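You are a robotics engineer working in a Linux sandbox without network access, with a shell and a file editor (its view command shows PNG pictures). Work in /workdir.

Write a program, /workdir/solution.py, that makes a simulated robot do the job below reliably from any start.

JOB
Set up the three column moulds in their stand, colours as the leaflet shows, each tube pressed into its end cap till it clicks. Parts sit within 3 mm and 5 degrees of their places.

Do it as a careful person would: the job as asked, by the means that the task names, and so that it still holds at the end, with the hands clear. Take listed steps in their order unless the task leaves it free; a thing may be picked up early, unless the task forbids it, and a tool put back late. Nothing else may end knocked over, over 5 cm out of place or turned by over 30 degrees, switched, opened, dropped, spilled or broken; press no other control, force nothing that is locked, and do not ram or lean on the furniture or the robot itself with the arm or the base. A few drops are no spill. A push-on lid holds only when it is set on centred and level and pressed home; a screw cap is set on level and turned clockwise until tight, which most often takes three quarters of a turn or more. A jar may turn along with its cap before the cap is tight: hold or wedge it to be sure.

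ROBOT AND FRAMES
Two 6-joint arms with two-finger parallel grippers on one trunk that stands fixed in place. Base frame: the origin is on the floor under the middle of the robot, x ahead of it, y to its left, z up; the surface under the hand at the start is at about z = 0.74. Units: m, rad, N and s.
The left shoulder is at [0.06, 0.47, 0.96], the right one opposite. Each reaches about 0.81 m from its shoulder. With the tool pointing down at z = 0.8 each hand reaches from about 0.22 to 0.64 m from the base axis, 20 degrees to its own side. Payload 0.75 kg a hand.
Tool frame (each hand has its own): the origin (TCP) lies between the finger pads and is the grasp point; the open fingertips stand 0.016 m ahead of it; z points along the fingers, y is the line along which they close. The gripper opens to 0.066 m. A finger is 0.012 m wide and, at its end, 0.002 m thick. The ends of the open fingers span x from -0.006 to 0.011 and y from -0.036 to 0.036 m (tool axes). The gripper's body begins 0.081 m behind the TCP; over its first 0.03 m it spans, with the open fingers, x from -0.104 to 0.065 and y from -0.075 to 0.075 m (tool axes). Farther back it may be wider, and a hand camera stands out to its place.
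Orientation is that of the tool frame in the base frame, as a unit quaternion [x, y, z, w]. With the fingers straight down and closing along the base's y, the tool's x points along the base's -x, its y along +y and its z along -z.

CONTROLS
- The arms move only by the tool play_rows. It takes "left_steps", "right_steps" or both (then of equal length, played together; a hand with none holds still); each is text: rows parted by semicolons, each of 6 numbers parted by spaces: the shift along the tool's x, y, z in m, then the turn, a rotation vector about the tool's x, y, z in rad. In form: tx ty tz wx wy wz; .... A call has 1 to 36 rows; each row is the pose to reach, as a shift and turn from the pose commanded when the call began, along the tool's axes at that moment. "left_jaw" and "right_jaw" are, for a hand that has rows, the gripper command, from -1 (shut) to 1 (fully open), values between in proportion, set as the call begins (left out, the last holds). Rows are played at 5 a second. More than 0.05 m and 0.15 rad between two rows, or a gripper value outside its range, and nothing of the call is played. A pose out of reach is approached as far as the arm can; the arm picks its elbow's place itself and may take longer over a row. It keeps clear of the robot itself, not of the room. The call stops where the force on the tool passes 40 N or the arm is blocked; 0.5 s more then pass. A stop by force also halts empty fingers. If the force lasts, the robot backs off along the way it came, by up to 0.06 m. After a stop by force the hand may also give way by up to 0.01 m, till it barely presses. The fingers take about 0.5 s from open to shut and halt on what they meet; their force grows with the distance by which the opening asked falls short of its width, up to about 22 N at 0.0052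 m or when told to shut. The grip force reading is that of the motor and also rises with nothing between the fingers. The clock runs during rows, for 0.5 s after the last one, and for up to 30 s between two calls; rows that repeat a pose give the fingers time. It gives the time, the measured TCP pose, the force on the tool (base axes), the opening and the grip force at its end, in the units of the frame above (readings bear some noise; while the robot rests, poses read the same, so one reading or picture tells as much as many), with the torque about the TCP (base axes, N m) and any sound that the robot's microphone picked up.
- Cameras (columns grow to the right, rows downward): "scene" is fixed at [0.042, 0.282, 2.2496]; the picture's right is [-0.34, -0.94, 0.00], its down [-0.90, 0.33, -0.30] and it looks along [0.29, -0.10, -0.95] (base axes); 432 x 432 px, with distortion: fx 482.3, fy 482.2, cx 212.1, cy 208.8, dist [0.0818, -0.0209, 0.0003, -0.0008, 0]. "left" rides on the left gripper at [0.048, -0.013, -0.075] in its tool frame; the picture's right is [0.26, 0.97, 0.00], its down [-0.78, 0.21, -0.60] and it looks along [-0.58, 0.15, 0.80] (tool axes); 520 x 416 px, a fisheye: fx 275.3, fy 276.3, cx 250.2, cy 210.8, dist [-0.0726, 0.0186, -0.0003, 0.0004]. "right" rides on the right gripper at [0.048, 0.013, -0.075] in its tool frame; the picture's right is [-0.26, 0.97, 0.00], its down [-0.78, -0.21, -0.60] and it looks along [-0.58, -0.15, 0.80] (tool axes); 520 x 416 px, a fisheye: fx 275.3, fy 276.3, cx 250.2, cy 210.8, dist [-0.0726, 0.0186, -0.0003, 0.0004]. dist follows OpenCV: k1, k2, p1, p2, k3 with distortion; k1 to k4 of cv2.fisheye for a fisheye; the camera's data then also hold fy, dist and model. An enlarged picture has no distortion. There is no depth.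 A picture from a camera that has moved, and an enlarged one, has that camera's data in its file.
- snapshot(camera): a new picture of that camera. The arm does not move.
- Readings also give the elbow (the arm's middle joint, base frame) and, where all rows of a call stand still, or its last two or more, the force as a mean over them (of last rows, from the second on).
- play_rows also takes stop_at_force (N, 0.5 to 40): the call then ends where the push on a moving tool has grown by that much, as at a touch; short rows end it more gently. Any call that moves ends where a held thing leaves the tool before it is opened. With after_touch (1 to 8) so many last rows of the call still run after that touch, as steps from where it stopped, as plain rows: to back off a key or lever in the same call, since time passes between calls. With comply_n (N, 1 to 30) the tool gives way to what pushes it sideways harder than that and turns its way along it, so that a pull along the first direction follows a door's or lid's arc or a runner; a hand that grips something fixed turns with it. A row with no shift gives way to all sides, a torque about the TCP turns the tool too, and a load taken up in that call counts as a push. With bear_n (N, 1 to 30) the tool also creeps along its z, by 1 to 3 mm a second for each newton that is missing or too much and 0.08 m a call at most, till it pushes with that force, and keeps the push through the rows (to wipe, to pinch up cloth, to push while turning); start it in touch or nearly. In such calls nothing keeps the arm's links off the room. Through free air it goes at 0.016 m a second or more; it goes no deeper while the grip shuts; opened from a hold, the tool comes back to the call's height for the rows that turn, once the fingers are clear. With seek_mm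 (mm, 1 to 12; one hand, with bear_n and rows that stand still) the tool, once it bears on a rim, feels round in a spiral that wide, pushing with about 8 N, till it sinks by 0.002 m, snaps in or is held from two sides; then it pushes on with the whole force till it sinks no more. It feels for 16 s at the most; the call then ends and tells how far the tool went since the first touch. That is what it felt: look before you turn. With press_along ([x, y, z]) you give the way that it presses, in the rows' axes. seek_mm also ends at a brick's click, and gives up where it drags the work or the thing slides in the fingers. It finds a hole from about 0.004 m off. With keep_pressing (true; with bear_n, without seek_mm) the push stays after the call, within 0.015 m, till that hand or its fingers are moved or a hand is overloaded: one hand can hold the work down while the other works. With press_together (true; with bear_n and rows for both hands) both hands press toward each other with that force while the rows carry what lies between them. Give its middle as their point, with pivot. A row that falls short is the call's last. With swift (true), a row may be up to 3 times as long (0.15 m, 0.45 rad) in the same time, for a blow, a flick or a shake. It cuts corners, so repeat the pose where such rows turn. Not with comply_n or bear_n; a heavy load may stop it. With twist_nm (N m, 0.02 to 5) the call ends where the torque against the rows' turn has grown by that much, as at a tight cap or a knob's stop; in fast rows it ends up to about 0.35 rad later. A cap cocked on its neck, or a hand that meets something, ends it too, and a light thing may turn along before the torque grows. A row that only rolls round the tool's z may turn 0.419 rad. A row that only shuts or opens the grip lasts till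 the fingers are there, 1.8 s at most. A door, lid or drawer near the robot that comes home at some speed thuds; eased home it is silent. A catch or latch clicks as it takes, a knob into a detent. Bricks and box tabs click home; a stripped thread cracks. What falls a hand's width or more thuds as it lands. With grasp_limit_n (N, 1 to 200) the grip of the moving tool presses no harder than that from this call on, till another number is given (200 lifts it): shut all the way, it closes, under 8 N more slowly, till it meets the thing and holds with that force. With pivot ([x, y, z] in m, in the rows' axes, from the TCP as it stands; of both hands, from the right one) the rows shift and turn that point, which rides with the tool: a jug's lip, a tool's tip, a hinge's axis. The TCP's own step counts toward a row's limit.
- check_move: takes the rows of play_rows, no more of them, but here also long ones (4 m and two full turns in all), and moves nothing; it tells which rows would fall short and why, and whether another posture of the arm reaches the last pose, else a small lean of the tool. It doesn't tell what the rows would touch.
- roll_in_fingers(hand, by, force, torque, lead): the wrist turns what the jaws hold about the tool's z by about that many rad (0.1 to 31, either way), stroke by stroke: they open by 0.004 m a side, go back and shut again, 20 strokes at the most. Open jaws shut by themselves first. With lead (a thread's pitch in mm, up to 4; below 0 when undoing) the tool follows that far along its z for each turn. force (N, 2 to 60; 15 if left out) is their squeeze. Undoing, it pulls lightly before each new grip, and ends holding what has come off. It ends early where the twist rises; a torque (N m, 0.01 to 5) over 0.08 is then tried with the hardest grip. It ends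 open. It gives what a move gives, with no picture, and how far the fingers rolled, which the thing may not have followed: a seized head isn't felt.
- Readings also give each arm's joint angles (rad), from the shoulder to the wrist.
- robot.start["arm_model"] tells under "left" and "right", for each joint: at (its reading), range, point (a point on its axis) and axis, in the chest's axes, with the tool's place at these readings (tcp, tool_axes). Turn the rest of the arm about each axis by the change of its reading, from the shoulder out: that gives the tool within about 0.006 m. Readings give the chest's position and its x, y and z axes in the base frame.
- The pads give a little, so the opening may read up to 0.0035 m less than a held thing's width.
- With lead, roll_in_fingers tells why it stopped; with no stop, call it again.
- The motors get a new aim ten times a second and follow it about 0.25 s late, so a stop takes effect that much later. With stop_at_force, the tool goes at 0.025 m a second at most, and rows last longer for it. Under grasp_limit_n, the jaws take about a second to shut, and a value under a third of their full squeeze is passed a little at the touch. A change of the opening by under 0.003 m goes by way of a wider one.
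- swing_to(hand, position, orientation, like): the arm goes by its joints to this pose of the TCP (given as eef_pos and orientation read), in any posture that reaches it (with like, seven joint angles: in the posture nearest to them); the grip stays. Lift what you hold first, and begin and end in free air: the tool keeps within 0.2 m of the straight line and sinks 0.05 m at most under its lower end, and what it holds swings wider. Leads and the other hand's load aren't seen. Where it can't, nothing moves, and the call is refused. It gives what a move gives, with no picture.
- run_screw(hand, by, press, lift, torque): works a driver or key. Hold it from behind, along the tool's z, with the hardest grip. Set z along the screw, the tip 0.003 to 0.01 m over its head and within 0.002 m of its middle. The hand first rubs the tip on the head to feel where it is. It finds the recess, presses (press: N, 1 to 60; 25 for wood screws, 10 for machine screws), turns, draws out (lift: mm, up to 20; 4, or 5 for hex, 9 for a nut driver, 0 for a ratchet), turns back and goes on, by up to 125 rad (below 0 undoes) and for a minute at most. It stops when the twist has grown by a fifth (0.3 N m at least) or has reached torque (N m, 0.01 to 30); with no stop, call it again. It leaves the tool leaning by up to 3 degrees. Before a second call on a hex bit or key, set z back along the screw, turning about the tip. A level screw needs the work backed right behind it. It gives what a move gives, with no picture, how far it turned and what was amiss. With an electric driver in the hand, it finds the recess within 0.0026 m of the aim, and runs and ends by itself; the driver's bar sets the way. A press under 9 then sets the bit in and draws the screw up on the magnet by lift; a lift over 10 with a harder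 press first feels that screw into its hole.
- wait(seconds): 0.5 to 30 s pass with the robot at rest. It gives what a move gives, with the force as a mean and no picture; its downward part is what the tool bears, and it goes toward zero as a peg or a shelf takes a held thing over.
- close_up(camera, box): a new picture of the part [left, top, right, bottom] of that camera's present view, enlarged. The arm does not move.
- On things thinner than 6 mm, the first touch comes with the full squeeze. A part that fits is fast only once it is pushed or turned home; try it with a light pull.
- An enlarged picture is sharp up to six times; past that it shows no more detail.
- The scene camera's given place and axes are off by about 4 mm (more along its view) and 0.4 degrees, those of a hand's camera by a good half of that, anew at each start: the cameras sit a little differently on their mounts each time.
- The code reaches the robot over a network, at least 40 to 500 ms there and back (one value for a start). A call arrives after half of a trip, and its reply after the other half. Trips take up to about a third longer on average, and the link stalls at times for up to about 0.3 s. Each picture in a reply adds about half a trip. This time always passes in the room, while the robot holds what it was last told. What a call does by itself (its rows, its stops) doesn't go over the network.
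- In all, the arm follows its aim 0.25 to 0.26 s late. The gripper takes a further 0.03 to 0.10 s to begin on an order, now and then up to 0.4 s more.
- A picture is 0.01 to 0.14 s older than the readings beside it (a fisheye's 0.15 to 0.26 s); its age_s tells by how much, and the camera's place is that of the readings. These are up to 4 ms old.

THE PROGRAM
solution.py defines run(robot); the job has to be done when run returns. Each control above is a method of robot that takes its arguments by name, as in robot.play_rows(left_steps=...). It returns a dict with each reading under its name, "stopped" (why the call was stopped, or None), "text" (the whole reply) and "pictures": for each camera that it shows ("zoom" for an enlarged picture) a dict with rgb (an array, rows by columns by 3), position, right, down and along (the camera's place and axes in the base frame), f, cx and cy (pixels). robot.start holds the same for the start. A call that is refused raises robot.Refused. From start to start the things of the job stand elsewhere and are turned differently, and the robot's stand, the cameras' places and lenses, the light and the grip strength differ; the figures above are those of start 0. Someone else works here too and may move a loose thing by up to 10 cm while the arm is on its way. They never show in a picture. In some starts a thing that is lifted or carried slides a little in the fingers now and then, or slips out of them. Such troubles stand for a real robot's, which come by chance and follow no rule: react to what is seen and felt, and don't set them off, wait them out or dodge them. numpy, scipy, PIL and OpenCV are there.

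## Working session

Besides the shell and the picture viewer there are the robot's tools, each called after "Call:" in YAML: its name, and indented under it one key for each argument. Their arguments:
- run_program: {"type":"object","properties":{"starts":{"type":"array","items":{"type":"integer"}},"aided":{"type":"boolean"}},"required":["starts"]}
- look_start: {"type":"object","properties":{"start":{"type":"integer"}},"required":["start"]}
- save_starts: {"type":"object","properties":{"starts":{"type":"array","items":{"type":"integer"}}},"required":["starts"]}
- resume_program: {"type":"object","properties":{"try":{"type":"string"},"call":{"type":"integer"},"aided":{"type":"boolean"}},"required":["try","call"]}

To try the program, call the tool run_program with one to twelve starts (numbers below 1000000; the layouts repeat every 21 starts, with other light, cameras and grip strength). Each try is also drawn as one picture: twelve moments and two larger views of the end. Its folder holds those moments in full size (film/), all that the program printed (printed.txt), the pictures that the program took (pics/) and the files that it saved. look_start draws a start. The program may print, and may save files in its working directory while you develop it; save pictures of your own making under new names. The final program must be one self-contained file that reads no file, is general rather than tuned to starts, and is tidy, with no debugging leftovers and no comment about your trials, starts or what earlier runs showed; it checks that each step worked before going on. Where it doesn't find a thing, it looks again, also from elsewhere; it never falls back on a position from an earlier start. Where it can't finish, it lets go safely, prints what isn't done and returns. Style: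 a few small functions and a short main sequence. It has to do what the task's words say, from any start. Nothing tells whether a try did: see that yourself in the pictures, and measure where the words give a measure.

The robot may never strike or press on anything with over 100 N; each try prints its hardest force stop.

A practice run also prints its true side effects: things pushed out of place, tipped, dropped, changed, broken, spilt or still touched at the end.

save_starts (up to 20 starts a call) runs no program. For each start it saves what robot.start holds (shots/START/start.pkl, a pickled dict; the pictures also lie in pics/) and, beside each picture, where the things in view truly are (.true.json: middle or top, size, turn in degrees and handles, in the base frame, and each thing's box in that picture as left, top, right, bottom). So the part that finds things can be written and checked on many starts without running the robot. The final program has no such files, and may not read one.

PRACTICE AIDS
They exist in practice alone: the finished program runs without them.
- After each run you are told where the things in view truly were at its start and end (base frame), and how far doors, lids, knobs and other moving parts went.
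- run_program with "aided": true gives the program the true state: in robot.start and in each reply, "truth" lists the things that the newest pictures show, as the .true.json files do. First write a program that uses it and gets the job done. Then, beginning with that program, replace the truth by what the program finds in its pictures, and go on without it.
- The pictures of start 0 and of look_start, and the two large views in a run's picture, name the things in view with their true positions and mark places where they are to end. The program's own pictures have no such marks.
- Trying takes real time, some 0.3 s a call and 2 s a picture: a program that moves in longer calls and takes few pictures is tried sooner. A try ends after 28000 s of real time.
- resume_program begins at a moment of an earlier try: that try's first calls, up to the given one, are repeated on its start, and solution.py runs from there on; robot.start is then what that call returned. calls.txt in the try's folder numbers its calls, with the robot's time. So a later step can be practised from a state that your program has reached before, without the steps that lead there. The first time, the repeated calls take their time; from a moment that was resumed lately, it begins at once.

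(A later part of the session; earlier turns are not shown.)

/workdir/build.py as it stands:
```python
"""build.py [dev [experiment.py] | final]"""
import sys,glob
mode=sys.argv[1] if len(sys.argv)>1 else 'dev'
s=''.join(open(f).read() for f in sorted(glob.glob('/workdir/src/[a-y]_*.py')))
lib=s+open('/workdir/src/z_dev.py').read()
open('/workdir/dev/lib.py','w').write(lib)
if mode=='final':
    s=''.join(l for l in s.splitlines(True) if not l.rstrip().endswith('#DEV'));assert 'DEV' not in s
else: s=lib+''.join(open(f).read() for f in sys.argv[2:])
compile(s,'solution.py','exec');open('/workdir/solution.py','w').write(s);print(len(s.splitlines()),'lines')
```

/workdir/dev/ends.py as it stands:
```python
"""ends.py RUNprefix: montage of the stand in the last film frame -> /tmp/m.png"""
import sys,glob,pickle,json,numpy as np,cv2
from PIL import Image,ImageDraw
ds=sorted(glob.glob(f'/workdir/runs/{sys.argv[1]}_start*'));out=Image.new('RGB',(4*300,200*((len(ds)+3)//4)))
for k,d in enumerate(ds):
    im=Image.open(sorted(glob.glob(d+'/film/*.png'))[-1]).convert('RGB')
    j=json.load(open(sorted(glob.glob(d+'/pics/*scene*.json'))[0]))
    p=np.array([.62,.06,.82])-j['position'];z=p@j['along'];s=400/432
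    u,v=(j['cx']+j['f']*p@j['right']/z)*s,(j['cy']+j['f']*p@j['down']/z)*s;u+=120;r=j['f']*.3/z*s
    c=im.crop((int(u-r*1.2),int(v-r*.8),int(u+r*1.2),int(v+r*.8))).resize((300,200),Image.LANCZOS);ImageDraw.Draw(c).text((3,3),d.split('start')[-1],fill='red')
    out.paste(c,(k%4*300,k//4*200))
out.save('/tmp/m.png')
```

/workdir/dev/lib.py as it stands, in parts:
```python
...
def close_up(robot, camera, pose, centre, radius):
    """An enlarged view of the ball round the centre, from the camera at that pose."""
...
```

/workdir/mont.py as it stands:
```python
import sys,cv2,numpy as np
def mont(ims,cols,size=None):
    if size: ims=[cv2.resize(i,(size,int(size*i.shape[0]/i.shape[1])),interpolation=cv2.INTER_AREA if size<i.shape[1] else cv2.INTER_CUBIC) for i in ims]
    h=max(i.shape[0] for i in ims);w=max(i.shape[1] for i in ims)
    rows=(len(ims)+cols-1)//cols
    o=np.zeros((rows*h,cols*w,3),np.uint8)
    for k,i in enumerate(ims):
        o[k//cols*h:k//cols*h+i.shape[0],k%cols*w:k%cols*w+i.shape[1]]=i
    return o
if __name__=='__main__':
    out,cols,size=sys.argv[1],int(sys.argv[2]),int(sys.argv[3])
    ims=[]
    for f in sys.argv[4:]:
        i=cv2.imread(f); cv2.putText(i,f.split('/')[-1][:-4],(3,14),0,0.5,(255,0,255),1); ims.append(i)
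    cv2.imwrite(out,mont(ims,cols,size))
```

```bash
cd /workdir && for r in 018_start64 020_start106; do grep -E 'shut|plan yellow guide|eyed yellow guide' runs/$r/trace.txt | grep -A3 'plan yellow guide' | cut -c1-150; done; echo; awk '$1>470 && $1<540 {printf "%s:%.1f%s ", $1, $2-p, ($4=="close_up"?"c":"")} {p=$2}' runs/036_start211/calls.txt; echo; echo; awk '$1>500 && $1<525 {printf "%s:%.1f%s ", $1, $2-p, ($4=="close_up"?"c":"")} {p=$2}' runs/037_start232/calls.txt; echo;  grep -hE 'shut|eyed .* guide' runs/0{20,26,33,37}_*/trace.txt | grep -A1 'eyed .* guide' | grep -B1 shut | grep -v '^--' | paste - - | sed -E 's/.* t([0-9.]+)\) .*shut ([0-9.]+).*/\1 \2/' | awk '$1>6' | sort -n | tr '\n' ';'
```

```text
#665 z309 1654s/1908 plan yellow guide plan[1.6 right h26 lean40 goal (551.5 4.2 865.4 t0.0)]
#671 z310 1682s/1921 eyed yellow guide fit[(317.3 -164.3 746.8 t14.9) s0.79 n130] <-1.1 -0.2 1.3|0.3 0.3 0.1>
#673 z311 1685s/1923 eyed yellow guide fit[(317.1 -164.1 746.8 t14.9) s0.76 n117] <-0.2 0.2 0.0|0.1 0.0 0.0>
#675 z311 1689s/1925 shut 0.0537 <-0.7 0.2 0.3|-0.0 0.1 0.1>
#563 z235 1284s/1889 plan yellow guide plan[1.6 right h26 lean40 goal (541.7 3.3 865.4 t0.0)]
#569 z236 1310s/1905 eyed yellow guide fit[(307.6 -163.6 746.6 t15.0) s0.78 n126] <-0.4 0.3 1.2|0.6 0.5 0.2>
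#571 z237 1313s/1908 eyed yellow guide fit[(307.4 -163.4 746.6 t15.1) s0.78 n122] <-0.2 0.3 -0.0|0.1 -0.1 0.0>
#573 z237 1316s/1911 shut 0.0539 <-0.8 -0.6 -0.9|-0.1 0.1 -0.2>

471:2.1 472:4.1 473:8.4 474:0.9 475:0.2c 476:0.3c 477:3.8 478:0.2c 479:0.4c 480:9.9 481:0.2c 482:0.4c 483:3.7 484:0.2c 485:0.3c 486:3.6 487:1.6 488:0.2c 489:0.3c 490:10.0 491:0.2c 492:0.4c 493:3.8 494:1.6 495:1.3 496:2.1 497:0.2c 498:0.4c 499:10.1 500:1.3 501:8.0 502:4.9 503:1.3 504:0.2c 505:2.8 506:0.2c 507:2.3 508:1.6 509:1.5 510:2.1 511:3.3 512:1.7 513:2.3 514:8.0 515:2.5 516:0.3c 517:0.4c 518:0.3c 519:0.4c 520:0.3c 521:0.3c 522:1.4c 523:8.5 524:3.2 525:1.3 526:0.3c 527:2.8 528:0.2c 529:2.2 530:1.5 531:2.2 532:6.1 533:7.8 534:0.2c 535:0.3c 536:3.9 537:1.5 538:0.3c 539:0.3c 

501:0.3c 502:10.9 503:1.3 504:8.1 505:5.3 506:1.3 507:0.2c 508:3.0 509:0.2c 510:2.3 511:1.5 512:2.1 513:3.8 514:1.7 515:2.0 516:7.5 517:0.4c 518:0.3c 519:0.4c 520:0.3c 521:0.3c 522:0.3c 523:1.4c 524:31.8 
14.2 0.0525;14.7 0.0524;14.8 0.0526;14.8 0.0530;14.9 0.0538;15.0 0.0522;15.0 0.0538;15.1 0.0539;15.3 0.0530;15.7 0.0532;15.8 0.0538;15.9 0.0531;17.5 0.0533;17.7 0.0533;17.7 0.0538;17.9 0.0541;18.0 0.0536;19.8 0.0538;19.9 0.0536;20.1 0.0537;20.3 0.0540;20.4 0.0539;20.5 0.0538;88.8 0.0522;179.2 0.0522;
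```

```bash
cd /workdir && cat > dev/xg.py <<'E'


def experiment(robot):
    robot.close_up(camera="right", box=[100, 60, 400, 360])
    for _ in range(3):
        print(robot.wait(seconds=10)["right_gripper_width"])
    robot.close_up(camera="right", box=[100, 60, 400, 360])
E
python3 build.py dev dev/xg.py
```

```text
1513 lines
```

Call:
resume_program:
  try: "037_start232"
  call: 512
  aided: true

```text
start 232: the program ran to its end; ended at 1382 s after 5 calls; force stops 0; side effects: cm guide2 is still touched; picture: runs/038_start232/film.png
truly, at the start (base frame, m): yoke middle [0.397, 0.07, 0.765], turned -90.0 degrees; end cap middle [0.397, 0.285, 0.761], turned -90.0 degrees; pull-through rod middle [0.657, -0.415, 0.815], turned -50.0 degrees; rod guide middle [0.453, -0.154, 0.759], turned -64.0 degrees; end cap middle [0.397, 0.371, 0.761], turned -90.0 degrees; pull-through rod middle [0.736, -0.203, 0.752], turned 92.0 degrees; rod guide middle [0.421, -0.265, 0.759], turned 54.0 degrees; end cap middle [0.396, 0.519, 0.757], turned -14.0 degrees; pull-through rod middle [0.594, -0.138, 0.824], turned -84.0 degrees; rod guide middle [0.316, -0.17, 0.755], turned -175.0 degrees; mould tube middle [0.542, 0.285, 0.804], turned 90.0 degrees; mould tube middle [0.542, 0.371, 0.804], turned 90.0 degrees; mould tube middle [0.509, 0.562, 0.766], turned 175.0 degrees; column mould board middle [0.482, 0.07, 0.749], turned -90.0 degrees; column stand middle [0.552, 0.07, 0.793], turned -90.0 degrees
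truly, at the end (base frame, m): yoke middle [0.552, 0.071, 0.823], turned -90.0 degrees; end cap middle [0.551, -0.001, 0.771], turned -46.0 degrees; pull-through rod middle [0.551, 0.143, 0.838], turned 40.0 degrees; rod guide middle [0.552, 0.143, 0.876], turned -25.0 degrees; end cap middle [0.552, 0.07, 0.771], turned 160.0 degrees; pull-through rod middle [0.552, 0.071, 0.838], turned 101.0 degrees; rod guide middle [0.553, 0.07, 0.876], turned 74.0 degrees; end cap middle [0.551, 0.143, 0.771], turned 116.0 degrees; pull-through rod middle [0.55, 0.0, 0.838], turned -31.0 degrees; rod guide middle [0.317, -0.17, 0.797], turned -175.0 degrees; mould tube middle [0.551, -0.001, 0.818], turned 2.0 degrees; mould tube middle [0.552, 0.07, 0.818], turned 89.0 degrees; mould tube middle [0.551, 0.143, 0.818], turned 111.0 degrees; column mould board middle [0.482, 0.07, 0.749], turned -90.0 degrees; column stand middle [0.552, 0.07, 0.793], turned -90.0 degrees
0.0529
0.0529
0.0529
```

```bash
cd /workdir && ls runs/038_start232/pics | tail; python3 mont.py /tmp/m.png 2 520 $(ls runs/038_start232/pics/*zoom*.png | tail -2)
```

```text
568_zoom.json
568_zoom.png
573_zoom.json
573_zoom.png
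```

View /tmp/m.png

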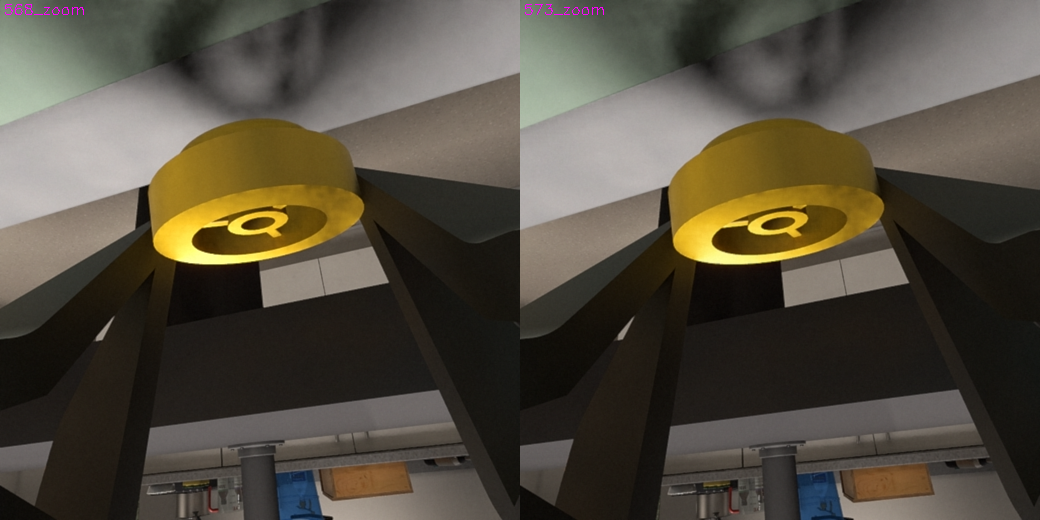

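```bash
cd /workdir; python3 build.py dev
```

```text
1506 lines
```

Call:
run_program:
  starts: [31007,84212,150333,233418,305529,417640,520751,638862,741973,850084,903195,999206]

```text
start 31007: the program ran to its end; ended at 1069 s after 446 calls; force stops 0; side effects: none; picture: runs/039_start31007/film.png
truly, at the start (base frame, m): yoke middle [0.347, 0.07, 0.765], turned -90.0 degrees; end cap middle [0.347, 0.285, 0.761], turned -90.0 degrees; pull-through rod middle [0.428, -0.248, 0.824], turned 146.0 degrees; rod guide middle [0.426, -0.174, 0.759], turned -174.0 degrees; end cap middle [0.347, 0.371, 0.761], turned -90.0 degrees; pull-through rod middle [0.326, -0.246, 0.824], turned 25.0 degrees; rod guide middle [0.323, -0.34, 0.759], turned -111.0 degrees; end cap middle [0.339, 0.483, 0.761], turned -61.0 degrees; pull-through rod middle [0.55, -0.158, 0.824], turned -88.0 degrees; rod guide middle [0.568, -0.289, 0.759], turned -41.0 degrees; mould tube middle [0.492, 0.285, 0.804], turned 90.0 degrees; mould tube middle [0.492, 0.371, 0.804], turned 90.0 degrees; mould tube middle [0.473, 0.478, 0.804], turned 48.0 degrees; column mould board middle [0.432, 0.07, 0.749], turned -90.0 degrees; column stand middle [0.502, 0.07, 0.793], turned -90.0 degrees
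truly, at the end (base frame, m): yoke middle [0.503, 0.07, 0.823], turned -90.0 degrees; end cap middle [0.503, -0.003, 0.771], turned 100.0 degrees; pull-through rod middle [0.503, 0.14, 0.838], turned 75.0 degrees; rod guide middle [0.503, 0.14, 0.876], turned -145.0 degrees; end cap middle [0.503, 0.069, 0.771], turned 151.0 degrees; pull-through rod middle [0.504, 0.069, 0.838], turned 132.0 degrees; rod guide middle [0.503, 0.069, 0.876], turned 118.0 degrees; end cap middle [0.503, 0.141, 0.771], turned 130.0 degrees; pull-through rod middle [0.503, -0.003, 0.838], turned -52.0 degrees; rod guide middle [0.503, -0.003, 0.876], turned -70.0 degrees; mould tube middle [0.503, -0.003, 0.818], turned 10.0 degrees; mould tube middle [0.503, 0.069, 0.818], turned 28.0 degrees; mould tube middle [0.503, 0.141, 0.818], turned -14.0 degrees

start 84212: the program ran to its end; ended at 2117 s after 612 calls; force stops 0; side effects: none; picture: runs/039_start84212/film.png
truly, at the start (base frame, m): yoke middle [0.347, 0.12, 0.765], turned -90.0 degrees; end cap middle [0.347, 0.335, 0.761], turned -90.0 degrees; pull-through rod middle [0.555, -0.146, 0.824], turned -37.0 degrees; rod guide middle [0.341, -0.095, 0.759], turned 129.0 degrees; end cap middle [0.347, 0.421, 0.761], turned -90.0 degrees; pull-through rod middle [0.442, -0.269, 0.824], turned 57.0 degrees; rod guide middle [0.31, -0.28, 0.759], turned 64.0 degrees; end cap middle [0.378, 0.562, 0.758], turned 89.0 degrees; pull-through rod middle [0.569, -0.371, 0.815], turned -101.0 degrees; rod guide middle [0.416, -0.368, 0.75], turned 128.0 degrees; mould tube middle [0.492, 0.335, 0.804], turned 90.0 degrees; mould tube middle [0.492, 0.421, 0.804], turned 90.0 degrees; mould tube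 middle [0.511, 0.62, 0.766], turned 1.0 degrees; column mould board middle [0.432, 0.12, 0.749], turned -90.0 degrees; column stand middle [0.502, 0.12, 0.793], turned -90.0 degrees; leaflet middle [0.73, 0.087, 0.873], turned -90.0 degrees
truly, at the end (base frame, m): yoke middle [0.502, 0.12, 0.823], turned -90.0 degrees; end cap middle [0.504, 0.047, 0.771], turned 80.0 degrees; pull-through rod middle [0.501, 0.192, 0.838], turned 19.0 degrees; rod guide middle [0.501, 0.192, 0.876], turned 153.0 degrees; end cap middle [0.502, 0.12, 0.771], turned -68.0 degrees; end cap middle [0.502, 0.192, 0.771], turned -108.0 degrees; pull-through rod middle [0.505, 0.048, 0.838], turned 9.0 degrees; rod guide middle [0.504, 0.047, 0.876], turned -89.0 degrees; mould tube middle [0.504, 0.047, 0.818], turned 32.0 degrees; mould tube middle [0.502, 0.12, 0.818], turned 27.0 degrees; mould tube middle [0.502, 0.192, 0.818], turned -38.0 degrees

start 150333: the program ran to its end; ended at 6100 s after 1214 calls; force stops 0; side effects: none; picture: runs/039_start150333/film.png
truly, at the start (base frame, m): yoke middle [0.297, 0.07, 0.765], turned -90.0 degrees; end cap middle [0.297, 0.285, 0.761], turned -90.0 degrees; pull-through rod middle [0.298, -0.317, 0.824], turned -97.0 degrees; rod guide middle [0.502, -0.224, 0.759], turned -14.0 degrees; end cap middle [0.297, 0.371, 0.761], turned -90.0 degrees; pull-through rod middle [0.294, -0.237, 0.824], turned -137.0 degrees; rod guide middle [0.536, -0.34, 0.757], turned -62.0 degrees; end cap middle [0.364, 0.561, 0.752], turned -93.0 degrees; pull-through rod middle [0.198, -0.176, 0.815], turned 90.0 degrees; rod guide middle [0.406, -0.454, 0.75], turned -119.0 degrees; mould tube middle [0.442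, 0.285, 0.804], turned 90.0 degrees; mould tube middle [0.442, 0.371, 0.804], turned 90.0 degrees; mould tube middle [0.599, 0.471, 0.766], turned -85.0 degrees; column mould board middle [0.382, 0.07, 0.749], turned -90.0 degrees; column stand middle [0.452, 0.07, 0.793], turned -90.0 degrees; leaflet middle [0.686, 0.084, 0.873], turned -83.0 degrees
truly, at the end (base frame, m): yoke middle [0.452, 0.071, 0.823], turned -90.0 degrees; end cap middle [0.452, -0.001, 0.771], turned 72.0 degrees; pull-through rod middle [0.45, 0.142, 0.838], turned -96.0 degrees; rod guide middle [0.451, 0.142, 0.876], turned 6.0 degrees; end cap middle [0.452, 0.071, 0.771], turned 40.0 degrees; pull-through rod middle [0.453, 0.072, 0.838], turned 150.0 degrees; rod guide middle [0.453, 0.072, 0.876], turned 50.0 degrees; end cap middle [0.451, 0.142, 0.771], turned 148.0 degrees; pull-through rod middle [0.453, -0.002, 0.838], turned 131.0 degrees; rod guide middle [0.452, -0.001, 0.876], turned 141.0 degrees; mould tube middle [0.452, -0.001, 0.818], turned 94.0 degrees; mould tube middle [0.452, 0.071, 0.818], turned 40.0 degrees; mould tube middle [0.451, 0.142, 0.818], turned 57.0 degrees
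Trying again: the white tube is not where it was.
Trying again: the white tube has left the fingers.
Trying again: the purple rod has left the fingers.
Trying again: the right arm has no clear way.

start 233418: the program ran to its end; ended at 1223 s after 496 calls; force stops 0; side effects: none; picture: runs/039_start233418/film.png
truly, at the start (base frame, m): yoke middle [0.397, 0.02, 0.765], turned -90.0 degrees; end cap middle [0.397, 0.235, 0.761], turned -90.0 degrees; pull-through rod middle [0.591, -0.265, 0.824], turned -108.0 degrees; rod guide middle [0.592, -0.361, 0.759], turned 11.0 degrees; end cap middle [0.397, 0.321, 0.761], turned -90.0 degrees; pull-through rod middle [0.515, -0.391, 0.824], turned 50.0 degrees; rod guide middle [0.367, -0.247, 0.759], turned -12.0 degrees; end cap middle [0.406, 0.455, 0.759], turned 8.0 degrees; pull-through rod middle [0.336, -0.461, 0.815], turned -108.0 degrees; rod guide middle [0.31, -0.364, 0.754], turned -96.0 degrees; mould tube middle [0.542, 0.235, 0.804], turned 90.0 degrees; mould tube middle [0.542, 0.321, 0.804], turned 90.0 degrees; mould tube middle [0.469, 0.534, 0.766], turned -158.0 degrees; column mould board middle [0.482, 0.02, 0.749], turned -90.0 degrees; column stand middle [0.552, 0.02, 0.793], turned -90.0 degrees; leaflet middle [0.798, 0.028, 0.873], turned -94.0 degrees
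truly, at the end (base frame, m): yoke middle [0.551, 0.019, 0.823], turned -90.0 degrees; end cap middle [0.552, -0.053, 0.771], turned -137.0 degrees; pull-through rod middle [0.551, 0.091, 0.838], turned -30.0 degrees; rod guide middle [0.551, 0.09, 0.876], turned 62.0 degrees; end cap middle [0.551, 0.019, 0.771], turned 147.0 degrees; pull-through rod middle [0.551, 0.018, 0.838], turned -16.0 degrees; rod guide middle [0.55, 0.019, 0.876], turned -143.0 degrees; end cap middle [0.551, 0.09, 0.771], turned -149.0 degrees; pull-through rod middle [0.552, -0.053, 0.838], turned 178.0 degrees; rod guide middle [0.551, -0.052, 0.876], turned 154.0 degrees; mould tube middle [0.552, -0.053, 0.818], turned 20.0 degrees; mould tube middle [0.551, 0.019, 0.818], turned 0.0 degrees; mould tube middle [0.551, 0.09, 0.818], turned -153.0 degrees
Trying again: the orange cap is not where it was.

start 305529: the program ran to its end; ended at 1151 s after 468 calls; force stops 0; side effects: none; picture: runs/039_start305529/film.png
truly, at the start (base frame, m): yoke middle [0.397, 0.12, 0.765], turned -90.0 degrees; end cap middle [0.397, 0.335, 0.761], turned -90.0 degrees; pull-through rod middle [0.462, -0.184, 0.824], turned -102.0 degrees; rod guide middle [0.472, -0.376, 0.75], turned 19.0 degrees; end cap middle [0.397, 0.421, 0.761], turned -90.0 degrees; pull-through rod middle [0.586, -0.074, 0.824], turned 91.0 degrees; rod guide middle [0.31, 0.029, 0.754], turned -112.0 degrees; end cap middle [0.378, 0.53, 0.761], turned -121.0 degrees; pull-through rod middle [0.38, -0.179, 0.824], turned -141.0 degrees; rod guide middle [0.608, -0.2, 0.759], turned 102.0 degrees; mould tube middle [0.542, 0.335, 0.804], turned 90.0 degrees; mould tube middle [0.545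, 0.454, 0.804], turned 87.0 degrees; mould tube middle [0.53, 0.619, 0.795], turned 7.0 degrees; column mould board middle [0.482, 0.12, 0.749], turned -90.0 degrees; column stand middle [0.552, 0.12, 0.793], turned -90.0 degrees; leaflet middle [0.772, 0.211, 0.873], turned -83.0 degrees
truly, at the end (base frame, m): yoke middle [0.551, 0.122, 0.823], turned -90.0 degrees; end cap middle [0.551, 0.049, 0.771], turned 149.0 degrees; pull-through rod middle [0.55, 0.194, 0.838], turned -132.0 degrees; rod guide middle [0.551, 0.193, 0.876], turned 79.0 degrees; end cap middle [0.551, 0.122, 0.771], turned -53.0 degrees; pull-through rod middle [0.55, 0.122, 0.838], turned 140.0 degrees; rod guide middle [0.55, 0.122, 0.876], turned -173.0 degrees; end cap middle [0.55, 0.194, 0.771], turned 108.0 degrees; pull-through rod middle [0.551, 0.05, 0.838], turned -92.0 degrees; rod guide middle [0.551, 0.049, 0.876], turned 72.0 degrees; mould tube middle [0.551, 0.049, 0.818], turned 0.0 degrees; mould tube middle [0.551, 0.122, 0.818], turned 36.0 degrees; mould tube middle [0.55, 0.194, 0.818], turned -63.0 degrees

start 417640: the program ran to its end; ended at 1188 s after 463 calls; force stops 0; side effects: none; picture: runs/039_start417640/film.png
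truly, at the start (base frame, m): yoke middle [0.397, 0.12, 0.765], turned -90.0 degrees; end cap middle [0.371, 0.33, 0.761], turned 6.0 degrees; pull-through rod middle [0.4, -0.089, 0.824], turned -176.0 degrees; rod guide middle [0.31, -0.104, 0.754], turned -147.0 degrees; end cap middle [0.395, 0.459, 0.761], turned -176.0 degrees; pull-through rod middle [0.603, -0.412, 0.752], turned 175.0 degrees; rod guide middle [0.467, -0.224, 0.759], turned -176.0 degrees; end cap middle [0.427, 0.568, 0.757], turned 95.0 degrees; pull-through rod middle [0.61, -0.092, 0.824], turned -94.0 degrees; rod guide middle [0.615, -0.166, 0.759], turned 93.0 degrees; mould tube middle [0.542, 0.335, 0.804], turned 90.0 degrees; mould tube middle [0.542, 0.421, 0.804], turned 90.0 degrees; mould tube middle [0.59, 0.535, 0.804], turned 101.0 degrees; column mould board middle [0.482, 0.12, 0.749], turned -90.0 degrees; column stand middle [0.552, 0.12, 0.793], turned -90.0 degrees
truly, at the end (base frame, m): yoke middle [0.552, 0.121, 0.823], turned -90.0 degrees; end cap middle [0.552, 0.049, 0.771], turned 167.0 degrees; pull-through rod middle [0.555, 0.192, 0.838], turned -145.0 degrees; rod guide middle [0.554, 0.192, 0.876], turned -155.0 degrees; end cap middle [0.552, 0.121, 0.771], turned 65.0 degrees; pull-through rod middle [0.552, 0.122, 0.838], turned 51.0 degrees; rod guide middle [0.552, 0.121, 0.876], turned 173.0 degrees; end cap middle [0.554, 0.192, 0.771], turned -120.0 degrees; pull-through rod middle [0.553, 0.05, 0.838], turned -109.0 degrees; rod guide middle [0.552, 0.05, 0.876], turned 67.0 degrees; mould tube middle [0.552, 0.049, 0.818], turned 21.0 degrees; mould tube middle [0.552, 0.121, 0.818], turned 29.0 degrees; mould tube middle [0.554, 0.192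, 0.818], turned 42.0 degrees

start 520751: the program ran to its end; ended at 1544 s after 548 calls; force stops 0; side effects: none; picture: runs/039_start520751/film.png
truly, at the start (base frame, m): yoke middle [0.397, 0.07, 0.765], turned -90.0 degrees; end cap middle [0.397, 0.285, 0.761], turned -90.0 degrees; pull-through rod middle [0.623, -0.173, 0.824], turned 77.0 degrees; rod guide middle [0.451, -0.261, 0.759], turned 35.0 degrees; end cap middle [0.42, 0.396, 0.761], turned 160.0 degrees; pull-through rod middle [0.555, -0.209, 0.824], turned 116.0 degrees; rod guide middle [0.404, -0.408, 0.75], turned 32.0 degrees; end cap middle [0.394, 0.482, 0.761], turned -178.0 degrees; pull-through rod middle [0.685, -0.447, 0.752], turned 180.0 degrees; rod guide middle [0.336, -0.159, 0.759], turned -170.0 degrees; mould tube middle [0.542, 0.285, 0.804], turned 90.0 degrees; mould tube middle [0.542, 0.371, 0.804], turned 90.0 degrees; mould tube middle [0.533, 0.558, 0.795], turned -20.0 degrees; column mould board middle [0.482, 0.07, 0.749], turned -90.0 degrees; column stand middle [0.552, 0.07, 0.793], turned -90.0 degrees
truly, at the end (base frame, m): yoke middle [0.552, 0.07, 0.823], turned -90.0 degrees; end cap middle [0.553, -0.003, 0.771], turned -30.0 degrees; pull-through rod middle [0.551, 0.14, 0.838], turned 120.0 degrees; rod guide middle [0.552, 0.141, 0.876], turned 94.0 degrees; end cap middle [0.553, 0.069, 0.771], turned -157.0 degrees; pull-through rod middle [0.552, 0.069, 0.838], turned -177.0 degrees; rod guide middle [0.553, 0.069, 0.876], turned 138.0 degrees; end cap middle [0.552, 0.141, 0.771], turned 55.0 degrees; pull-through rod middle [0.552, -0.002, 0.838], turned 154.0 degrees; rod guide middle [0.553, -0.002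, 0.876], turned -66.0 degrees; mould tube middle [0.553, -0.003, 0.818], turned -6.0 degrees; mould tube middle [0.553, 0.069, 0.818], turned 84.0 degrees; mould tube middle [0.552, 0.141, 0.818], turned -51.0 degrees
Trying again: the white tube has left the fingers.
Trying again: the purple rod has left the fingers.

start 638862: the program ran to its end; ended at 1174 s after 467 calls; force stops 0; side effects: none; picture: runs/039_start638862/film.png
truly, at the start (base frame, m): yoke middle [0.397, 0.12, 0.765], turned -90.0 degrees; end cap middle [0.397, 0.335, 0.761], turned -90.0 degrees; pull-through rod middle [0.462, -0.184, 0.824], turned -102.0 degrees; rod guide middle [0.472, -0.376, 0.75], turned 19.0 degrees; end cap middle [0.397, 0.421, 0.761], turned -90.0 degrees; pull-through rod middle [0.586, -0.074, 0.824], turned 91.0 degrees; rod guide middle [0.31, 0.029, 0.754], turned -112.0 degrees; end cap middle [0.378, 0.53, 0.761], turned -121.0 degrees; pull-through rod middle [0.38, -0.179, 0.824], turned -141.0 degrees; rod guide middle [0.608, -0.2, 0.759], turned 102.0 degrees; mould tube middle [0.542, 0.335, 0.804], turned 90.0 degrees; mould tube middle [0.545, 0.454, 0.804], turned 87.0 degrees; mould tube middle [0.53, 0.619, 0.795], turned 7.0 degrees; column mould board middle [0.482, 0.12, 0.749], turned -90.0 degrees; column stand middle [0.552, 0.12, 0.793], turned -90.0 degrees
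truly, at the end (base frame, m): yoke middle [0.551, 0.12, 0.823], turned -90.0 degrees; end cap middle [0.551, 0.048, 0.771], turned 154.0 degrees; pull-through rod middle [0.549, 0.192, 0.838], turned -129.0 degrees; rod guide middle [0.55, 0.192, 0.876], turned 80.0 degrees; end cap middle [0.551, 0.12, 0.771], turned 150.0 degrees; pull-through rod middle [0.55, 0.12, 0.838], turned 141.0 degrees; rod guide middle [0.551, 0.119, 0.876], turned -170.0 degrees; end cap middle [0.551, 0.192, 0.771], turned 111.0 degrees; pull-through rod middle [0.55, 0.048, 0.838], turned -104.0 degrees; rod guide middle [0.551, 0.049, 0.876], turned 71.0 degrees; mould tube middle [0.551, 0.048, 0.818], turned 2.0 degrees; mould tube middle [0.551, 0.12, 0.818], turned 38.0 degrees; mould tube middle [0.551, 0.192, 0.818], turned -62.0 degrees

start 741973: the program ran to its end; ended at 1581 s after 603 calls; force stops 0; side effects: none; picture: runs/039_start741973/film.png
truly, at the start (base frame, m): yoke middle [0.397, 0.07, 0.765], turned -90.0 degrees; end cap middle [0.397, 0.285, 0.761], turned -90.0 degrees; pull-through rod middle [0.657, -0.415, 0.815], turned -50.0 degrees; rod guide middle [0.453, -0.154, 0.759], turned -64.0 degrees; end cap middle [0.397, 0.371, 0.761], turned -90.0 degrees; pull-through rod middle [0.736, -0.204, 0.752], turned 92.0 degrees; rod guide middle [0.421, -0.265, 0.759], turned 54.0 degrees; end cap middle [0.396, 0.519, 0.757], turned -14.0 degrees; pull-through rod middle [0.594, -0.138, 0.824], turned -84.0 degrees; rod guide middle [0.316, -0.17, 0.755], turned -175.0 degrees; mould tube middle [0.542, 0.285, 0.804], turned 90.0 degrees; mould tube middle [0.542, 0.371, 0.804], turned 90.0 degrees; mould tube middle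 [0.509, 0.562, 0.766], turned 175.0 degrees; column mould board middle [0.482, 0.07, 0.749], turned -90.0 degrees; column stand middle [0.552, 0.07, 0.793], turned -90.0 degrees
truly, at the end (base frame, m): yoke middle [0.552, 0.07, 0.823], turned -90.0 degrees; end cap middle [0.551, -0.002, 0.771], turned -51.0 degrees; pull-through rod middle [0.553, 0.14, 0.838], turned 31.0 degrees; rod guide middle [0.552, 0.141, 0.876], turned -25.0 degrees; end cap middle [0.552, 0.07, 0.771], turned 157.0 degrees; pull-through rod middle [0.552, 0.069, 0.838], turned 175.0 degrees; rod guide middle [0.552, 0.069, 0.876], turned 74.0 degrees; end cap middle [0.553, 0.141, 0.771], turned 114.0 degrees; pull-through rod middle [0.551, -0.002, 0.838], turned -35.0 degrees; rod guide middle [0.551, -0.002, 0.876], turned 48.0 degrees; mould tube middle [0.551, -0.002, 0.818], turned -30.0 degrees; mould tube middle [0.552, 0.07, 0.818], turned 21.0 degrees; mould tube middle [0.553, 0.141, 0.818], turned 114.0 degrees
Trying again: the teal rod is not where it was.

start 850084: the program ran to its end; ended at 1275 s after 520 calls; force stops 0; side effects: none; picture: runs/039_start850084/film.png
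truly, at the start (base frame, m): yoke middle [0.397, 0.02, 0.765], turned -90.0 degrees; end cap middle [0.397, 0.235, 0.761], turned -90.0 degrees; pull-through rod middle [0.577, -0.378, 0.824], turned -94.0 degrees; rod guide middle [0.494, -0.201, 0.759], turned 147.0 degrees; end cap middle [0.397, 0.321, 0.761], turned -90.0 degrees; pull-through rod middle [0.303, -0.334, 0.815], turned 157.0 degrees; rod guide middle [0.368, -0.469, 0.75], turned -103.0 degrees; end cap middle [0.422, 0.451, 0.76], turned -81.0 degrees; pull-through rod middle [0.497, -0.327, 0.824], turned -12.0 degrees; rod guide middle [0.345, -0.187, 0.759], turned -117.0 degrees; mould tube middle [0.542, 0.235, 0.804], turned 90.0 degrees; mould tube middle [0.542, 0.321, 0.804], turned 90.0 degrees; mould tube middle [0.586, 0.524, 0.766], turned 6.0 degrees; column mould board middle [0.482, 0.02, 0.749], turned -90.0 degrees; column stand middle [0.552, 0.02, 0.793], turned -90.0 degrees
truly, at the end (base frame, m): yoke middle [0.553, 0.021, 0.823], turned -90.0 degrees; end cap middle [0.553, -0.052, 0.771], turned 148.0 degrees; pull-through rod middle [0.552, 0.093, 0.838], turned -166.0 degrees; rod guide middle [0.552, 0.092, 0.876], turned 177.0 degrees; end cap middle [0.553, 0.02, 0.771], turned 148.0 degrees; pull-through rod middle [0.552, 0.021, 0.838], turned 47.0 degrees; rod guide middle [0.553, 0.02, 0.876], turned 167.0 degrees; end cap middle [0.552, 0.092, 0.771], turned 56.0 degrees; pull-through rod middle [0.553, -0.051, 0.838], turned 57.0 degrees; rod guide middle [0.554, -0.051, 0.876], turned 53.0 degrees; mould tube middle [0.553, -0.052, 0.818], turned -10.0 degrees; mould tube middle [0.553, 0.02, 0.818], turned 2.0 degrees; mould tube middle [0.552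, 0.092, 0.818], turned 4.0 degrees

start 903195: the program ran to its end; ended at 1080 s after 438 calls; force stops 0; side effects: none; picture: runs/039_start903195/film.png
truly, at the start (base frame, m): yoke middle [0.397, 0.02, 0.765], turned -90.0 degrees; end cap middle [0.397, 0.235, 0.761], turned -90.0 degrees; pull-through rod middle [0.491, -0.393, 0.824], turned 149.0 degrees; rod guide middle [0.622, -0.307, 0.759], turned 114.0 degrees; end cap middle [0.397, 0.321, 0.761], turned -90.0 degrees; pull-through rod middle [0.615, -0.459, 0.815], turned 66.0 degrees; rod guide middle [0.321, -0.366, 0.756], turned 8.0 degrees; end cap middle [0.397, 0.407, 0.761], turned -90.0 degrees; pull-through rod middle [0.345, -0.215, 0.824], turned -93.0 degrees; rod guide middle [0.424, -0.296, 0.759], turned 104.0 degrees; mould tube middle [0.542, 0.235, 0.804], turned 90.0 degrees; mould tube middle [0.542, 0.321, 0.804], turned 90.0 degrees; mould tube middle [0.635, 0.527, 0.795], turned -167.0 degrees; column mould board middle [0.482, 0.02, 0.749], turned -90.0 degrees; column stand middle [0.552, 0.02, 0.793], turned -90.0 degrees
truly, at the end (base frame, m): yoke middle [0.552, 0.019, 0.823], turned -90.0 degrees; end cap middle [0.552, -0.053, 0.771], turned -162.0 degrees; pull-through rod middle [0.553, 0.091, 0.838], turned -115.0 degrees; rod guide middle [0.553, 0.091, 0.876], turned 134.0 degrees; end cap middle [0.552, 0.019, 0.771], turned 148.0 degrees; pull-through rod middle [0.553, 0.02, 0.838], turned 167.0 degrees; rod guide middle [0.552, 0.019, 0.876], turned -100.0 degrees; end cap middle [0.552, 0.091, 0.771], turned 101.0 degrees; pull-through rod middle [0.552, -0.053, 0.838], turned -8.0 degrees; rod guide middle [0.552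, -0.053, 0.876], turned -155.0 degrees; mould tube middle [0.552, -0.053, 0.818], turned -9.0 degrees; mould tube middle [0.552, 0.019, 0.818], turned 121.0 degrees; mould tube middle [0.552, 0.091, 0.818], turned 153.0 degrees

start 999206: the program ran to its end; ended at 1149 s after 478 calls; force stops 0; side effects: none; picture: runs/039_start999206/film.png
truly, at the start (base frame, m): yoke middle [0.397, -0.03, 0.765], turned -90.0 degrees; end cap middle [0.397, 0.185, 0.761], turned -90.0 degrees; pull-through rod middle [0.487, -0.32, 0.824], turned 179.0 degrees; rod guide middle [0.389, -0.336, 0.759], turned -40.0 degrees; end cap middle [0.397, 0.271, 0.761], turned -90.0 degrees; pull-through rod middle [0.586, -0.346, 0.824], turned -77.0 degrees; rod guide middle [0.412, -0.549, 0.75], turned 152.0 degrees; end cap middle [0.528, 0.468, 0.752], turned -23.0 degrees; pull-through rod middle [0.468, -0.444, 0.824], turned 79.0 degrees; rod guide middle [0.397, -0.245, 0.759], turned -90.0 degrees; mould tube middle [0.542, 0.185, 0.804], turned 90.0 degrees; mould tube middle [0.542, 0.271, 0.804], turned 90.0 degrees; mould tube middle [0.531, 0.361, 0.804], turned 0.0 degrees; column mould board middle [0.482, -0.03, 0.749], turned -90.0 degrees; column stand middle [0.552, -0.03, 0.793], turned -90.0 degrees
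truly, at the end (base frame, m): yoke middle [0.552, -0.029, 0.823], turned -90.0 degrees; end cap middle [0.553, -0.1, 0.771], turned -145.0 degrees; pull-through rod middle [0.551, 0.042, 0.838], turned -82.0 degrees; rod guide middle [0.552, 0.042, 0.876], turned -150.0 degrees; end cap middle [0.552, -0.029, 0.771], turned 160.0 degrees; pull-through rod middle [0.551, -0.028, 0.838], turned -17.0 degrees; rod guide middle [0.551, -0.029, 0.876], turned 62.0 degrees; end cap middle [0.552, 0.042, 0.771], turned 81.0 degrees; pull-through rod middle [0.552, -0.1, 0.838], turned 159.0 degrees; rod guide middle [0.553, -0.1, 0.876], turned -21.0 degrees; mould tube middle [0.553, -0.1, 0.818], turned 30.0 degrees; mould tube middle [0.552, -0.029, 0.818], turned -4.0 degrees; mould tube middle [0.552, 0.042, 0.818], turned -106.0 degrees
Trying again: the white tube has left the fingers.
```

```bash
cd /workdir; grep -H DRIFT runs/039*/trace.txt | cut -c10- | sed 's/fit.*\] //'; grep PLACED runs/039_start84212/trace.txt | grep teal | cut -c1-120; grep -E ' plan |SETBACK|PLACED|SURVEY' runs/039_start150333/trace.txt | cut -c1-135; python3 dev/ends.py 039
```

```text
start150333/trace.txt:#1214 z793 6099s/9224 DRIFT <-0.6 0.5 0.0|0.0 -0.0 0.1>
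start233418/trace.txt:#496 z226 1222s/2406 DRIFT <-0.2 -0.7 -0.0|-0.0 0.0 0.1>
start305529/trace.txt:#468 z200 1151s/2272 DRIFT <-0.6 0.6 0.0|-0.0 0.0 0.2>
start31007/trace.txt:#446 z192 1069s/2149 DRIFT <0.3 -0.3 0.0|-0.0 -0.0 -0.0>
start417640/trace.txt:#463 z194 1188s/2250 DRIFT <0.4 -0.0 -0.0|0.0 -0.0 -0.2>
start520751/trace.txt:#548 z232 1544s/2684 DRIFT <0.3 -0.4 -0.0|-0.0 0.0 -0.1>
start638862/trace.txt:#467 z197 1173s/2212 DRIFT <-0.7 0.3 -0.0|-0.0 0.0 0.1>
start741973/trace.txt:#603 z238 1581s/2815 DRIFT <0.5 -0.4 -0.0|0.0 0.0 -0.2>
start84212/trace.txt:#612 z292 2116s/3754 DRIFT <0.2 0.0 0.0|0.0 -0.0 0.4>
start850084/trace.txt:#520 z214 1275s/2440 DRIFT <0.7 -0.4 0.0|0.0 -0.0 0.1>
start903195/trace.txt:#438 z192 1080s/2065 DRIFT <0.5 -0.5 -0.0|-0.0 -0.0 -0.0>
start999206/trace.txt:#478 z205 1149s/2176 DRIFT <0.2 0.4 0.0|0.0 -0.0 0.1>
#458 z235 1754s/3378 PLACED teal rod <0.1 0.7 0.6|-0.0 -0.0 0.0> None
#574 z277 2015s/3643 PLACED teal guide <-1.6 1.0 0.1|-0.9 -0.8 0.0> None
#51 z48 16s/1149 SURVEY missing orange cap yellow rod
#78 z73 365s/1762 SURVEY missing orange cap yellow rod
#100 z93 572s/2300 SURVEY missing yellow rod
#139 z116 856s/2577 SURVEY missing yellow rod
#149 z125 984s/2684 SURVEY missing yellow rod
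#162 z137 1056s/2823 SURVEY missing yellow rod
#176 z150 1156s/2969 SURVEY missing yellow rod
#186 z158 1267s/3065 SURVEY missing
#189 z159 1340s/3076 plan orange cap plan[2.0 left h25 lean-24 goal (430.3 -2.2 759.2 t0.0)]
#216 z169 1408s/3141 PLACED orange cap <0.8 -0.7 0.2|-0.1 -0.4 0.0> None
#216 z169 1408s/3141 plan orange cap plan[1.9 left h25 lean-24 goal (430.2 69.8 759.2 t0.0)]
#243 z179 1479s/3204 PLACED orange cap <0.7 -0.6 0.2|0.2 0.0 -0.0> None
#243 z179 1479s/3205 plan orange cap plan[1.7 left h26 lean-16 goal (430.1 141.8 759.2 t0.0)]
#270 z189 1550s/3271 PLACED orange cap <0.2 0.3 0.3|0.2 0.2 -0.0> None
#270 z189 1550s/3271 plan wooden yoke plan[0.7 left h16 lean0 goal (430.2 69.8 817.2 t0.0)]
#295 z199 1606s/3328 PLACED wooden yoke <-0.8 0.5 0.4|0.0 -0.2 0.0> None
#295 z199 1606s/3328 plan white tube plan[0.3 left h108 lean24 goal (430.3 -2.2 763.2 t0.0)]
#328 z213 1691s/3413 PLACED white tube <-0.6 0.4 0.2|0.0 -0.4 0.0> None
#328 z213 1691s/3413 plan white tube plan[0.1 left h108 lean16 goal (430.2 69.8 763.2 t0.0)]
#359 z227 1760s/3486 PLACED white tube <-0.8 0.8 0.2|0.1 -0.5 0.0> None
#359 z227 1760s/3486 plan white tube plan[6.5 left h88 lean88 goal (477.6 459.9 749.0 t0.0)]
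#373 z229 1796s/3512 plan white tube plan[0.1 left h108 lean16 goal (430.1 141.8 763.2 t0.0)]
#376 z230 1804s/3518 SETBACK the white tube is not where it was
#409 z257 1828s/3698 SURVEY missing yellow rod
#430 z276 1955s/3858 SURVEY missing yellow rod
#451 z295 2070s/4050 SURVEY missing yellow rod
#468 z309 2212s/4229 SURVEY missing yellow rod
#477 z317 2332s/4305 SURVEY missing yellow rod
#487 z326 2386s/4402 SURVEY missing yellow rod
#499 z337 2450s/4502 SURVEY missing yellow rod
#509 z345 2531s/4577 SURVEY missing
#509 z345 2531s/4579 plan white tube plan[4.0 left h103 lean-40 goal (458.2 299.9 749.0 t0.0)]
#518 z347 2601s/4595 SETBACK the white tube has left the fingers
#550 z374 2624s/4782 SURVEY missing yellow rod
#571 z393 2758s/4937 SURVEY missing yellow rod
#592 z412 2870s/5118 SURVEY missing yellow rod
#606 z423 2999s/5242 SURVEY missing yellow rod
#616 z432 3086s/5355 SURVEY missing yellow rod
#629 z444 3151s/5481 SURVEY missing yellow rod
#643 z457 3239s/5595 SURVEY missing yellow rod
#653 z465 3327s/5674 SURVEY missing
#653 z465 3327s/5675 plan white tube plan[4.1 left h108 lean48 goal (477.6 459.9 749.0 t0.0)]
#667 z467 3408s/5703 plan white tube plan[0.4 left h106 lean-8 goal (430.1 141.8 763.2 t0.0)]
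#699 z481 3484s/5783 PLACED white tube <0.5 0.7 0.1|0.1 -0.6 0.0> None
#699 z481 3484s/5783 plan purple rod plan[2.0 right h137 lean64 goal (430.1 141.8 763.2 t0.0)]
#715 z483 3532s/5812 SETBACK the purple rod has left the fingers
#744 z508 3548s/6017 SURVEY missing yellow rod
#765 z527 3691s/6176 SURVEY missing yellow rod
#786 z546 3810s/6354 SURVEY missing yellow rod
#804 z561 3949s/6535 SURVEY missing yellow rod
#813 z569 4080s/6632 SURVEY missing yellow rod
#825 z580 4154s/6773 SURVEY missing yellow rod
#836 z590 4256s/6899 SURVEY missing yellow rod
#846 z598 4360s/7013 SURVEY missing
#846 z598 4360s/7020 plan purple rod plan[8.0 right h108 lean-56 goal (281.8 -80.4 749.0 t0.0)]
#854 z600 4459s/7041 SETBACK the right arm has no clear way
#892 z627 4494s/7318 SURVEY missing yellow rod
#913 z646 4692s/7522 SURVEY missing yellow rod
#934 z665 4846s/7720 SURVEY missing yellow rod
#949 z677 4994s/7880 SURVEY missing yellow rod
#958 z685 5100s/7987 SURVEY missing yellow rod
#972 z698 5173s/8200 SURVEY missing yellow rod
#982 z707 5297s/8353 SURVEY missing yellow rod
#991 z714 5394s/8465 SURVEY missing
#991 z714 5394s/8471 plan purple rod plan[8.2 right h114 lean64 goal (281.8 -80.4 749.0 t0.0)]
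#1006 z716 5498s/8528 plan purple rod plan[1.0 left h138 lean32 goal (430.1 141.8 763.2 t0.0)]
#1034 z726 5578s/8629 PLACED purple rod <-0.7 0.0 -0.5|0.0 -0.0 0.0> None
#1034 z726 5578s/8630 plan teal rod plan[1.0 right h138 lean48 goal (430.2 69.8 763.2 t0.0)]
#1060 z736 5653s/8723 PLACED teal rod <1.4 2.2 -0.3|-0.0 0.0 0.0> None
#1060 z736 5653s/8724 plan yellow rod plan[0.5 left h138 lean40 goal (430.3 -2.2 763.2 t0.0)]
#1087 z746 5736s/8823 PLACED yellow rod <0.1 -0.2 -1.2|0.0 -0.0 0.0> None
#1087 z746 5736s/8831 plan purple guide plan[5.0 right h26 lean16 goal (301.4 -20.4 749.0 t0.0)]
#1104 z748 5791s/8875 plan purple guide plan[1.1 left h26 lean16 goal (430.1 141.8 865.4 t0.0)]
#1143 z764 5891s/8996 PLACED purple guide <-0.2 -0.1 -0.1|-0.2 -0.2 0.0> None
#1143 z764 5891s/8996 plan teal guide plan[1.9 right h21 lean-40 goal (430.2 69.8 865.4 t0.0)]
#1177 z778 5998s/9105 PLACED teal guide <0.6 1.6 -0.0|-0.0 -0.1 0.0> None
#1177 z778 5998s/9106 plan yellow guide plan[1.6 right h22 lean-32 goal (430.3 -2.2 865.4 t0.0)]
#1209 z792 6078s/9212 PLACED yellow guide <-0.1 1.0 0.2|-0.1 -0.4 0.0> None
```

View /tmp/m.png

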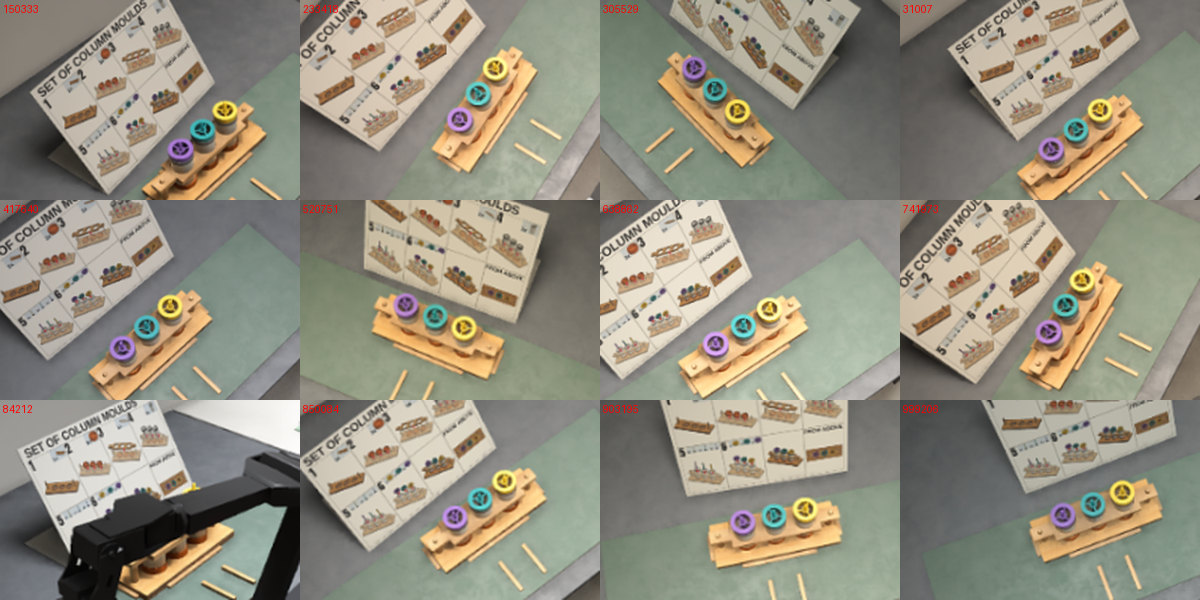

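```bash
cd /workdir && grep -E 'inspect yellow rod|waist' runs/039_start150333/trace.txt | head -24 | cut -c1-110; grep -E 'inspect yellow rod' runs/039_start150333/trace.txt | grep -E '^#18[0-9]' | cut -c1-110;  grep -E 'SURVEY' runs/039_start84212/trace.txt | cut -c1-150; cd dev; python3 ld.py 039_start150333 3 420 1:raw 2:raw 4:raw
```

```text
#0 z0 0s/1 waist 2.0 0.08
#33 z30 16s/665 inspect yellow rod fit[(176.8 -176.0 740.0 t0.1) s0.51 n58]
#34 z31 16s/688 inspect yellow rod fit[None s0.00 n0]
#35 z32 16s/703 inspect yellow rod fit[None s0.00 n0]
#36 z33 16s/729 inspect yellow rod fit[None s0.00 n0]
#37 z34 16s/749 inspect yellow rod fit[None s0.00 n0]
#38 z35 16s/778 inspect yellow rod fit[None s0.00 n0]
#45 z42 16s/960 inspect yellow rod fit[(176.7 -176.0 740.0 t0.1) s0.51 n57]
#46 z43 16s/986 inspect yellow rod fit[(176.8 -176.0 740.0 t0.1) s0.52 n62]
#47 z44 16s/1016 inspect yellow rod fit[None s0.00 n0]
#48 z45 16s/1050 inspect yellow rod fit[(409.0 291.5 877.3 t142.7) s0.14 n22]
#49 z46 16s/1082 inspect yellow rod fit[None s0.00 n0]
#50 z47 16s/1123 inspect yellow rod fit[None s0.00 n0]
#51 z48 16s/1149 inspect yellow rod fit[None s0.00 n0]
#51 z48 16s/1149 waist 2.6 0.06
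#60 z55 365s/1201 inspect yellow rod fit[(176.8 -176.0 740.0 t0.1) s0.52 n60]
#61 z56 365s/1223 inspect yellow rod fit[None s0.00 n0]
#62 z57 365s/1251 inspect yellow rod fit[None s0.00 n0]
#63 z58 365s/1279 inspect yellow rod fit[None s0.00 n0]
#64 z59 365s/1309 inspect yellow rod fit[None s0.00 n0]
#65 z60 365s/1343 inspect yellow rod fit[None s0.00 n0]
#72 z67 365s/1576 inspect yellow rod fit[(176.7 -176.0 740.0 t0.1) s0.52 n60]
#73 z68 365s/1600 inspect yellow rod fit[(176.7 -176.1 740.0 t0.1) s0.51 n59]
#74 z69 365s/1625 inspect yellow rod fit[None s0.00 n0]
#180 z152 1267s/2989 inspect yellow rod fit[(179.5 -178.7 740.0 t0.2) s0.66 n115]
#181 z153 1267s/3001 inspect yellow rod fit[None s0.00 n0]
#182 z154 1267s/3012 inspect yellow rod fit[None s0.00 n0]
#183 z155 1267s/3025 inspect yellow rod fit[None s0.00 n0]
#184 z156 1267s/3038 inspect yellow rod fit[(179.6 -178.9 740.0 t0.1) s0.65 n109]
#185 z157 1267s/3051 inspect yellow rod fit[(179.6 -178.9 740.0 t0.1) s0.65 n110]
#186 z158 1267s/3065 inspect yellow rod fit[None s0.00 n0]
#73 z71 7s/2181 SURVEY missing wooden yoke purple guide purple rod yellow rod
#99 z95 639s/2454 SURVEY missing purple guide purple rod
#117 z111 809s/2603 SURVEY missing purple rod
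#143 z120 1013s/2678 SURVEY missing purple rod
#145 z121 1017s/2680 SURVEY missing purple rod
#147 z122 1021s/2683 SURVEY missing purple rod
#149 z123 1026s/2686 SURVEY missing purple rod
#152 z124 1037s/2692 SURVEY missing purple rod
#155 z126 1041s/2696 SURVEY missing
```

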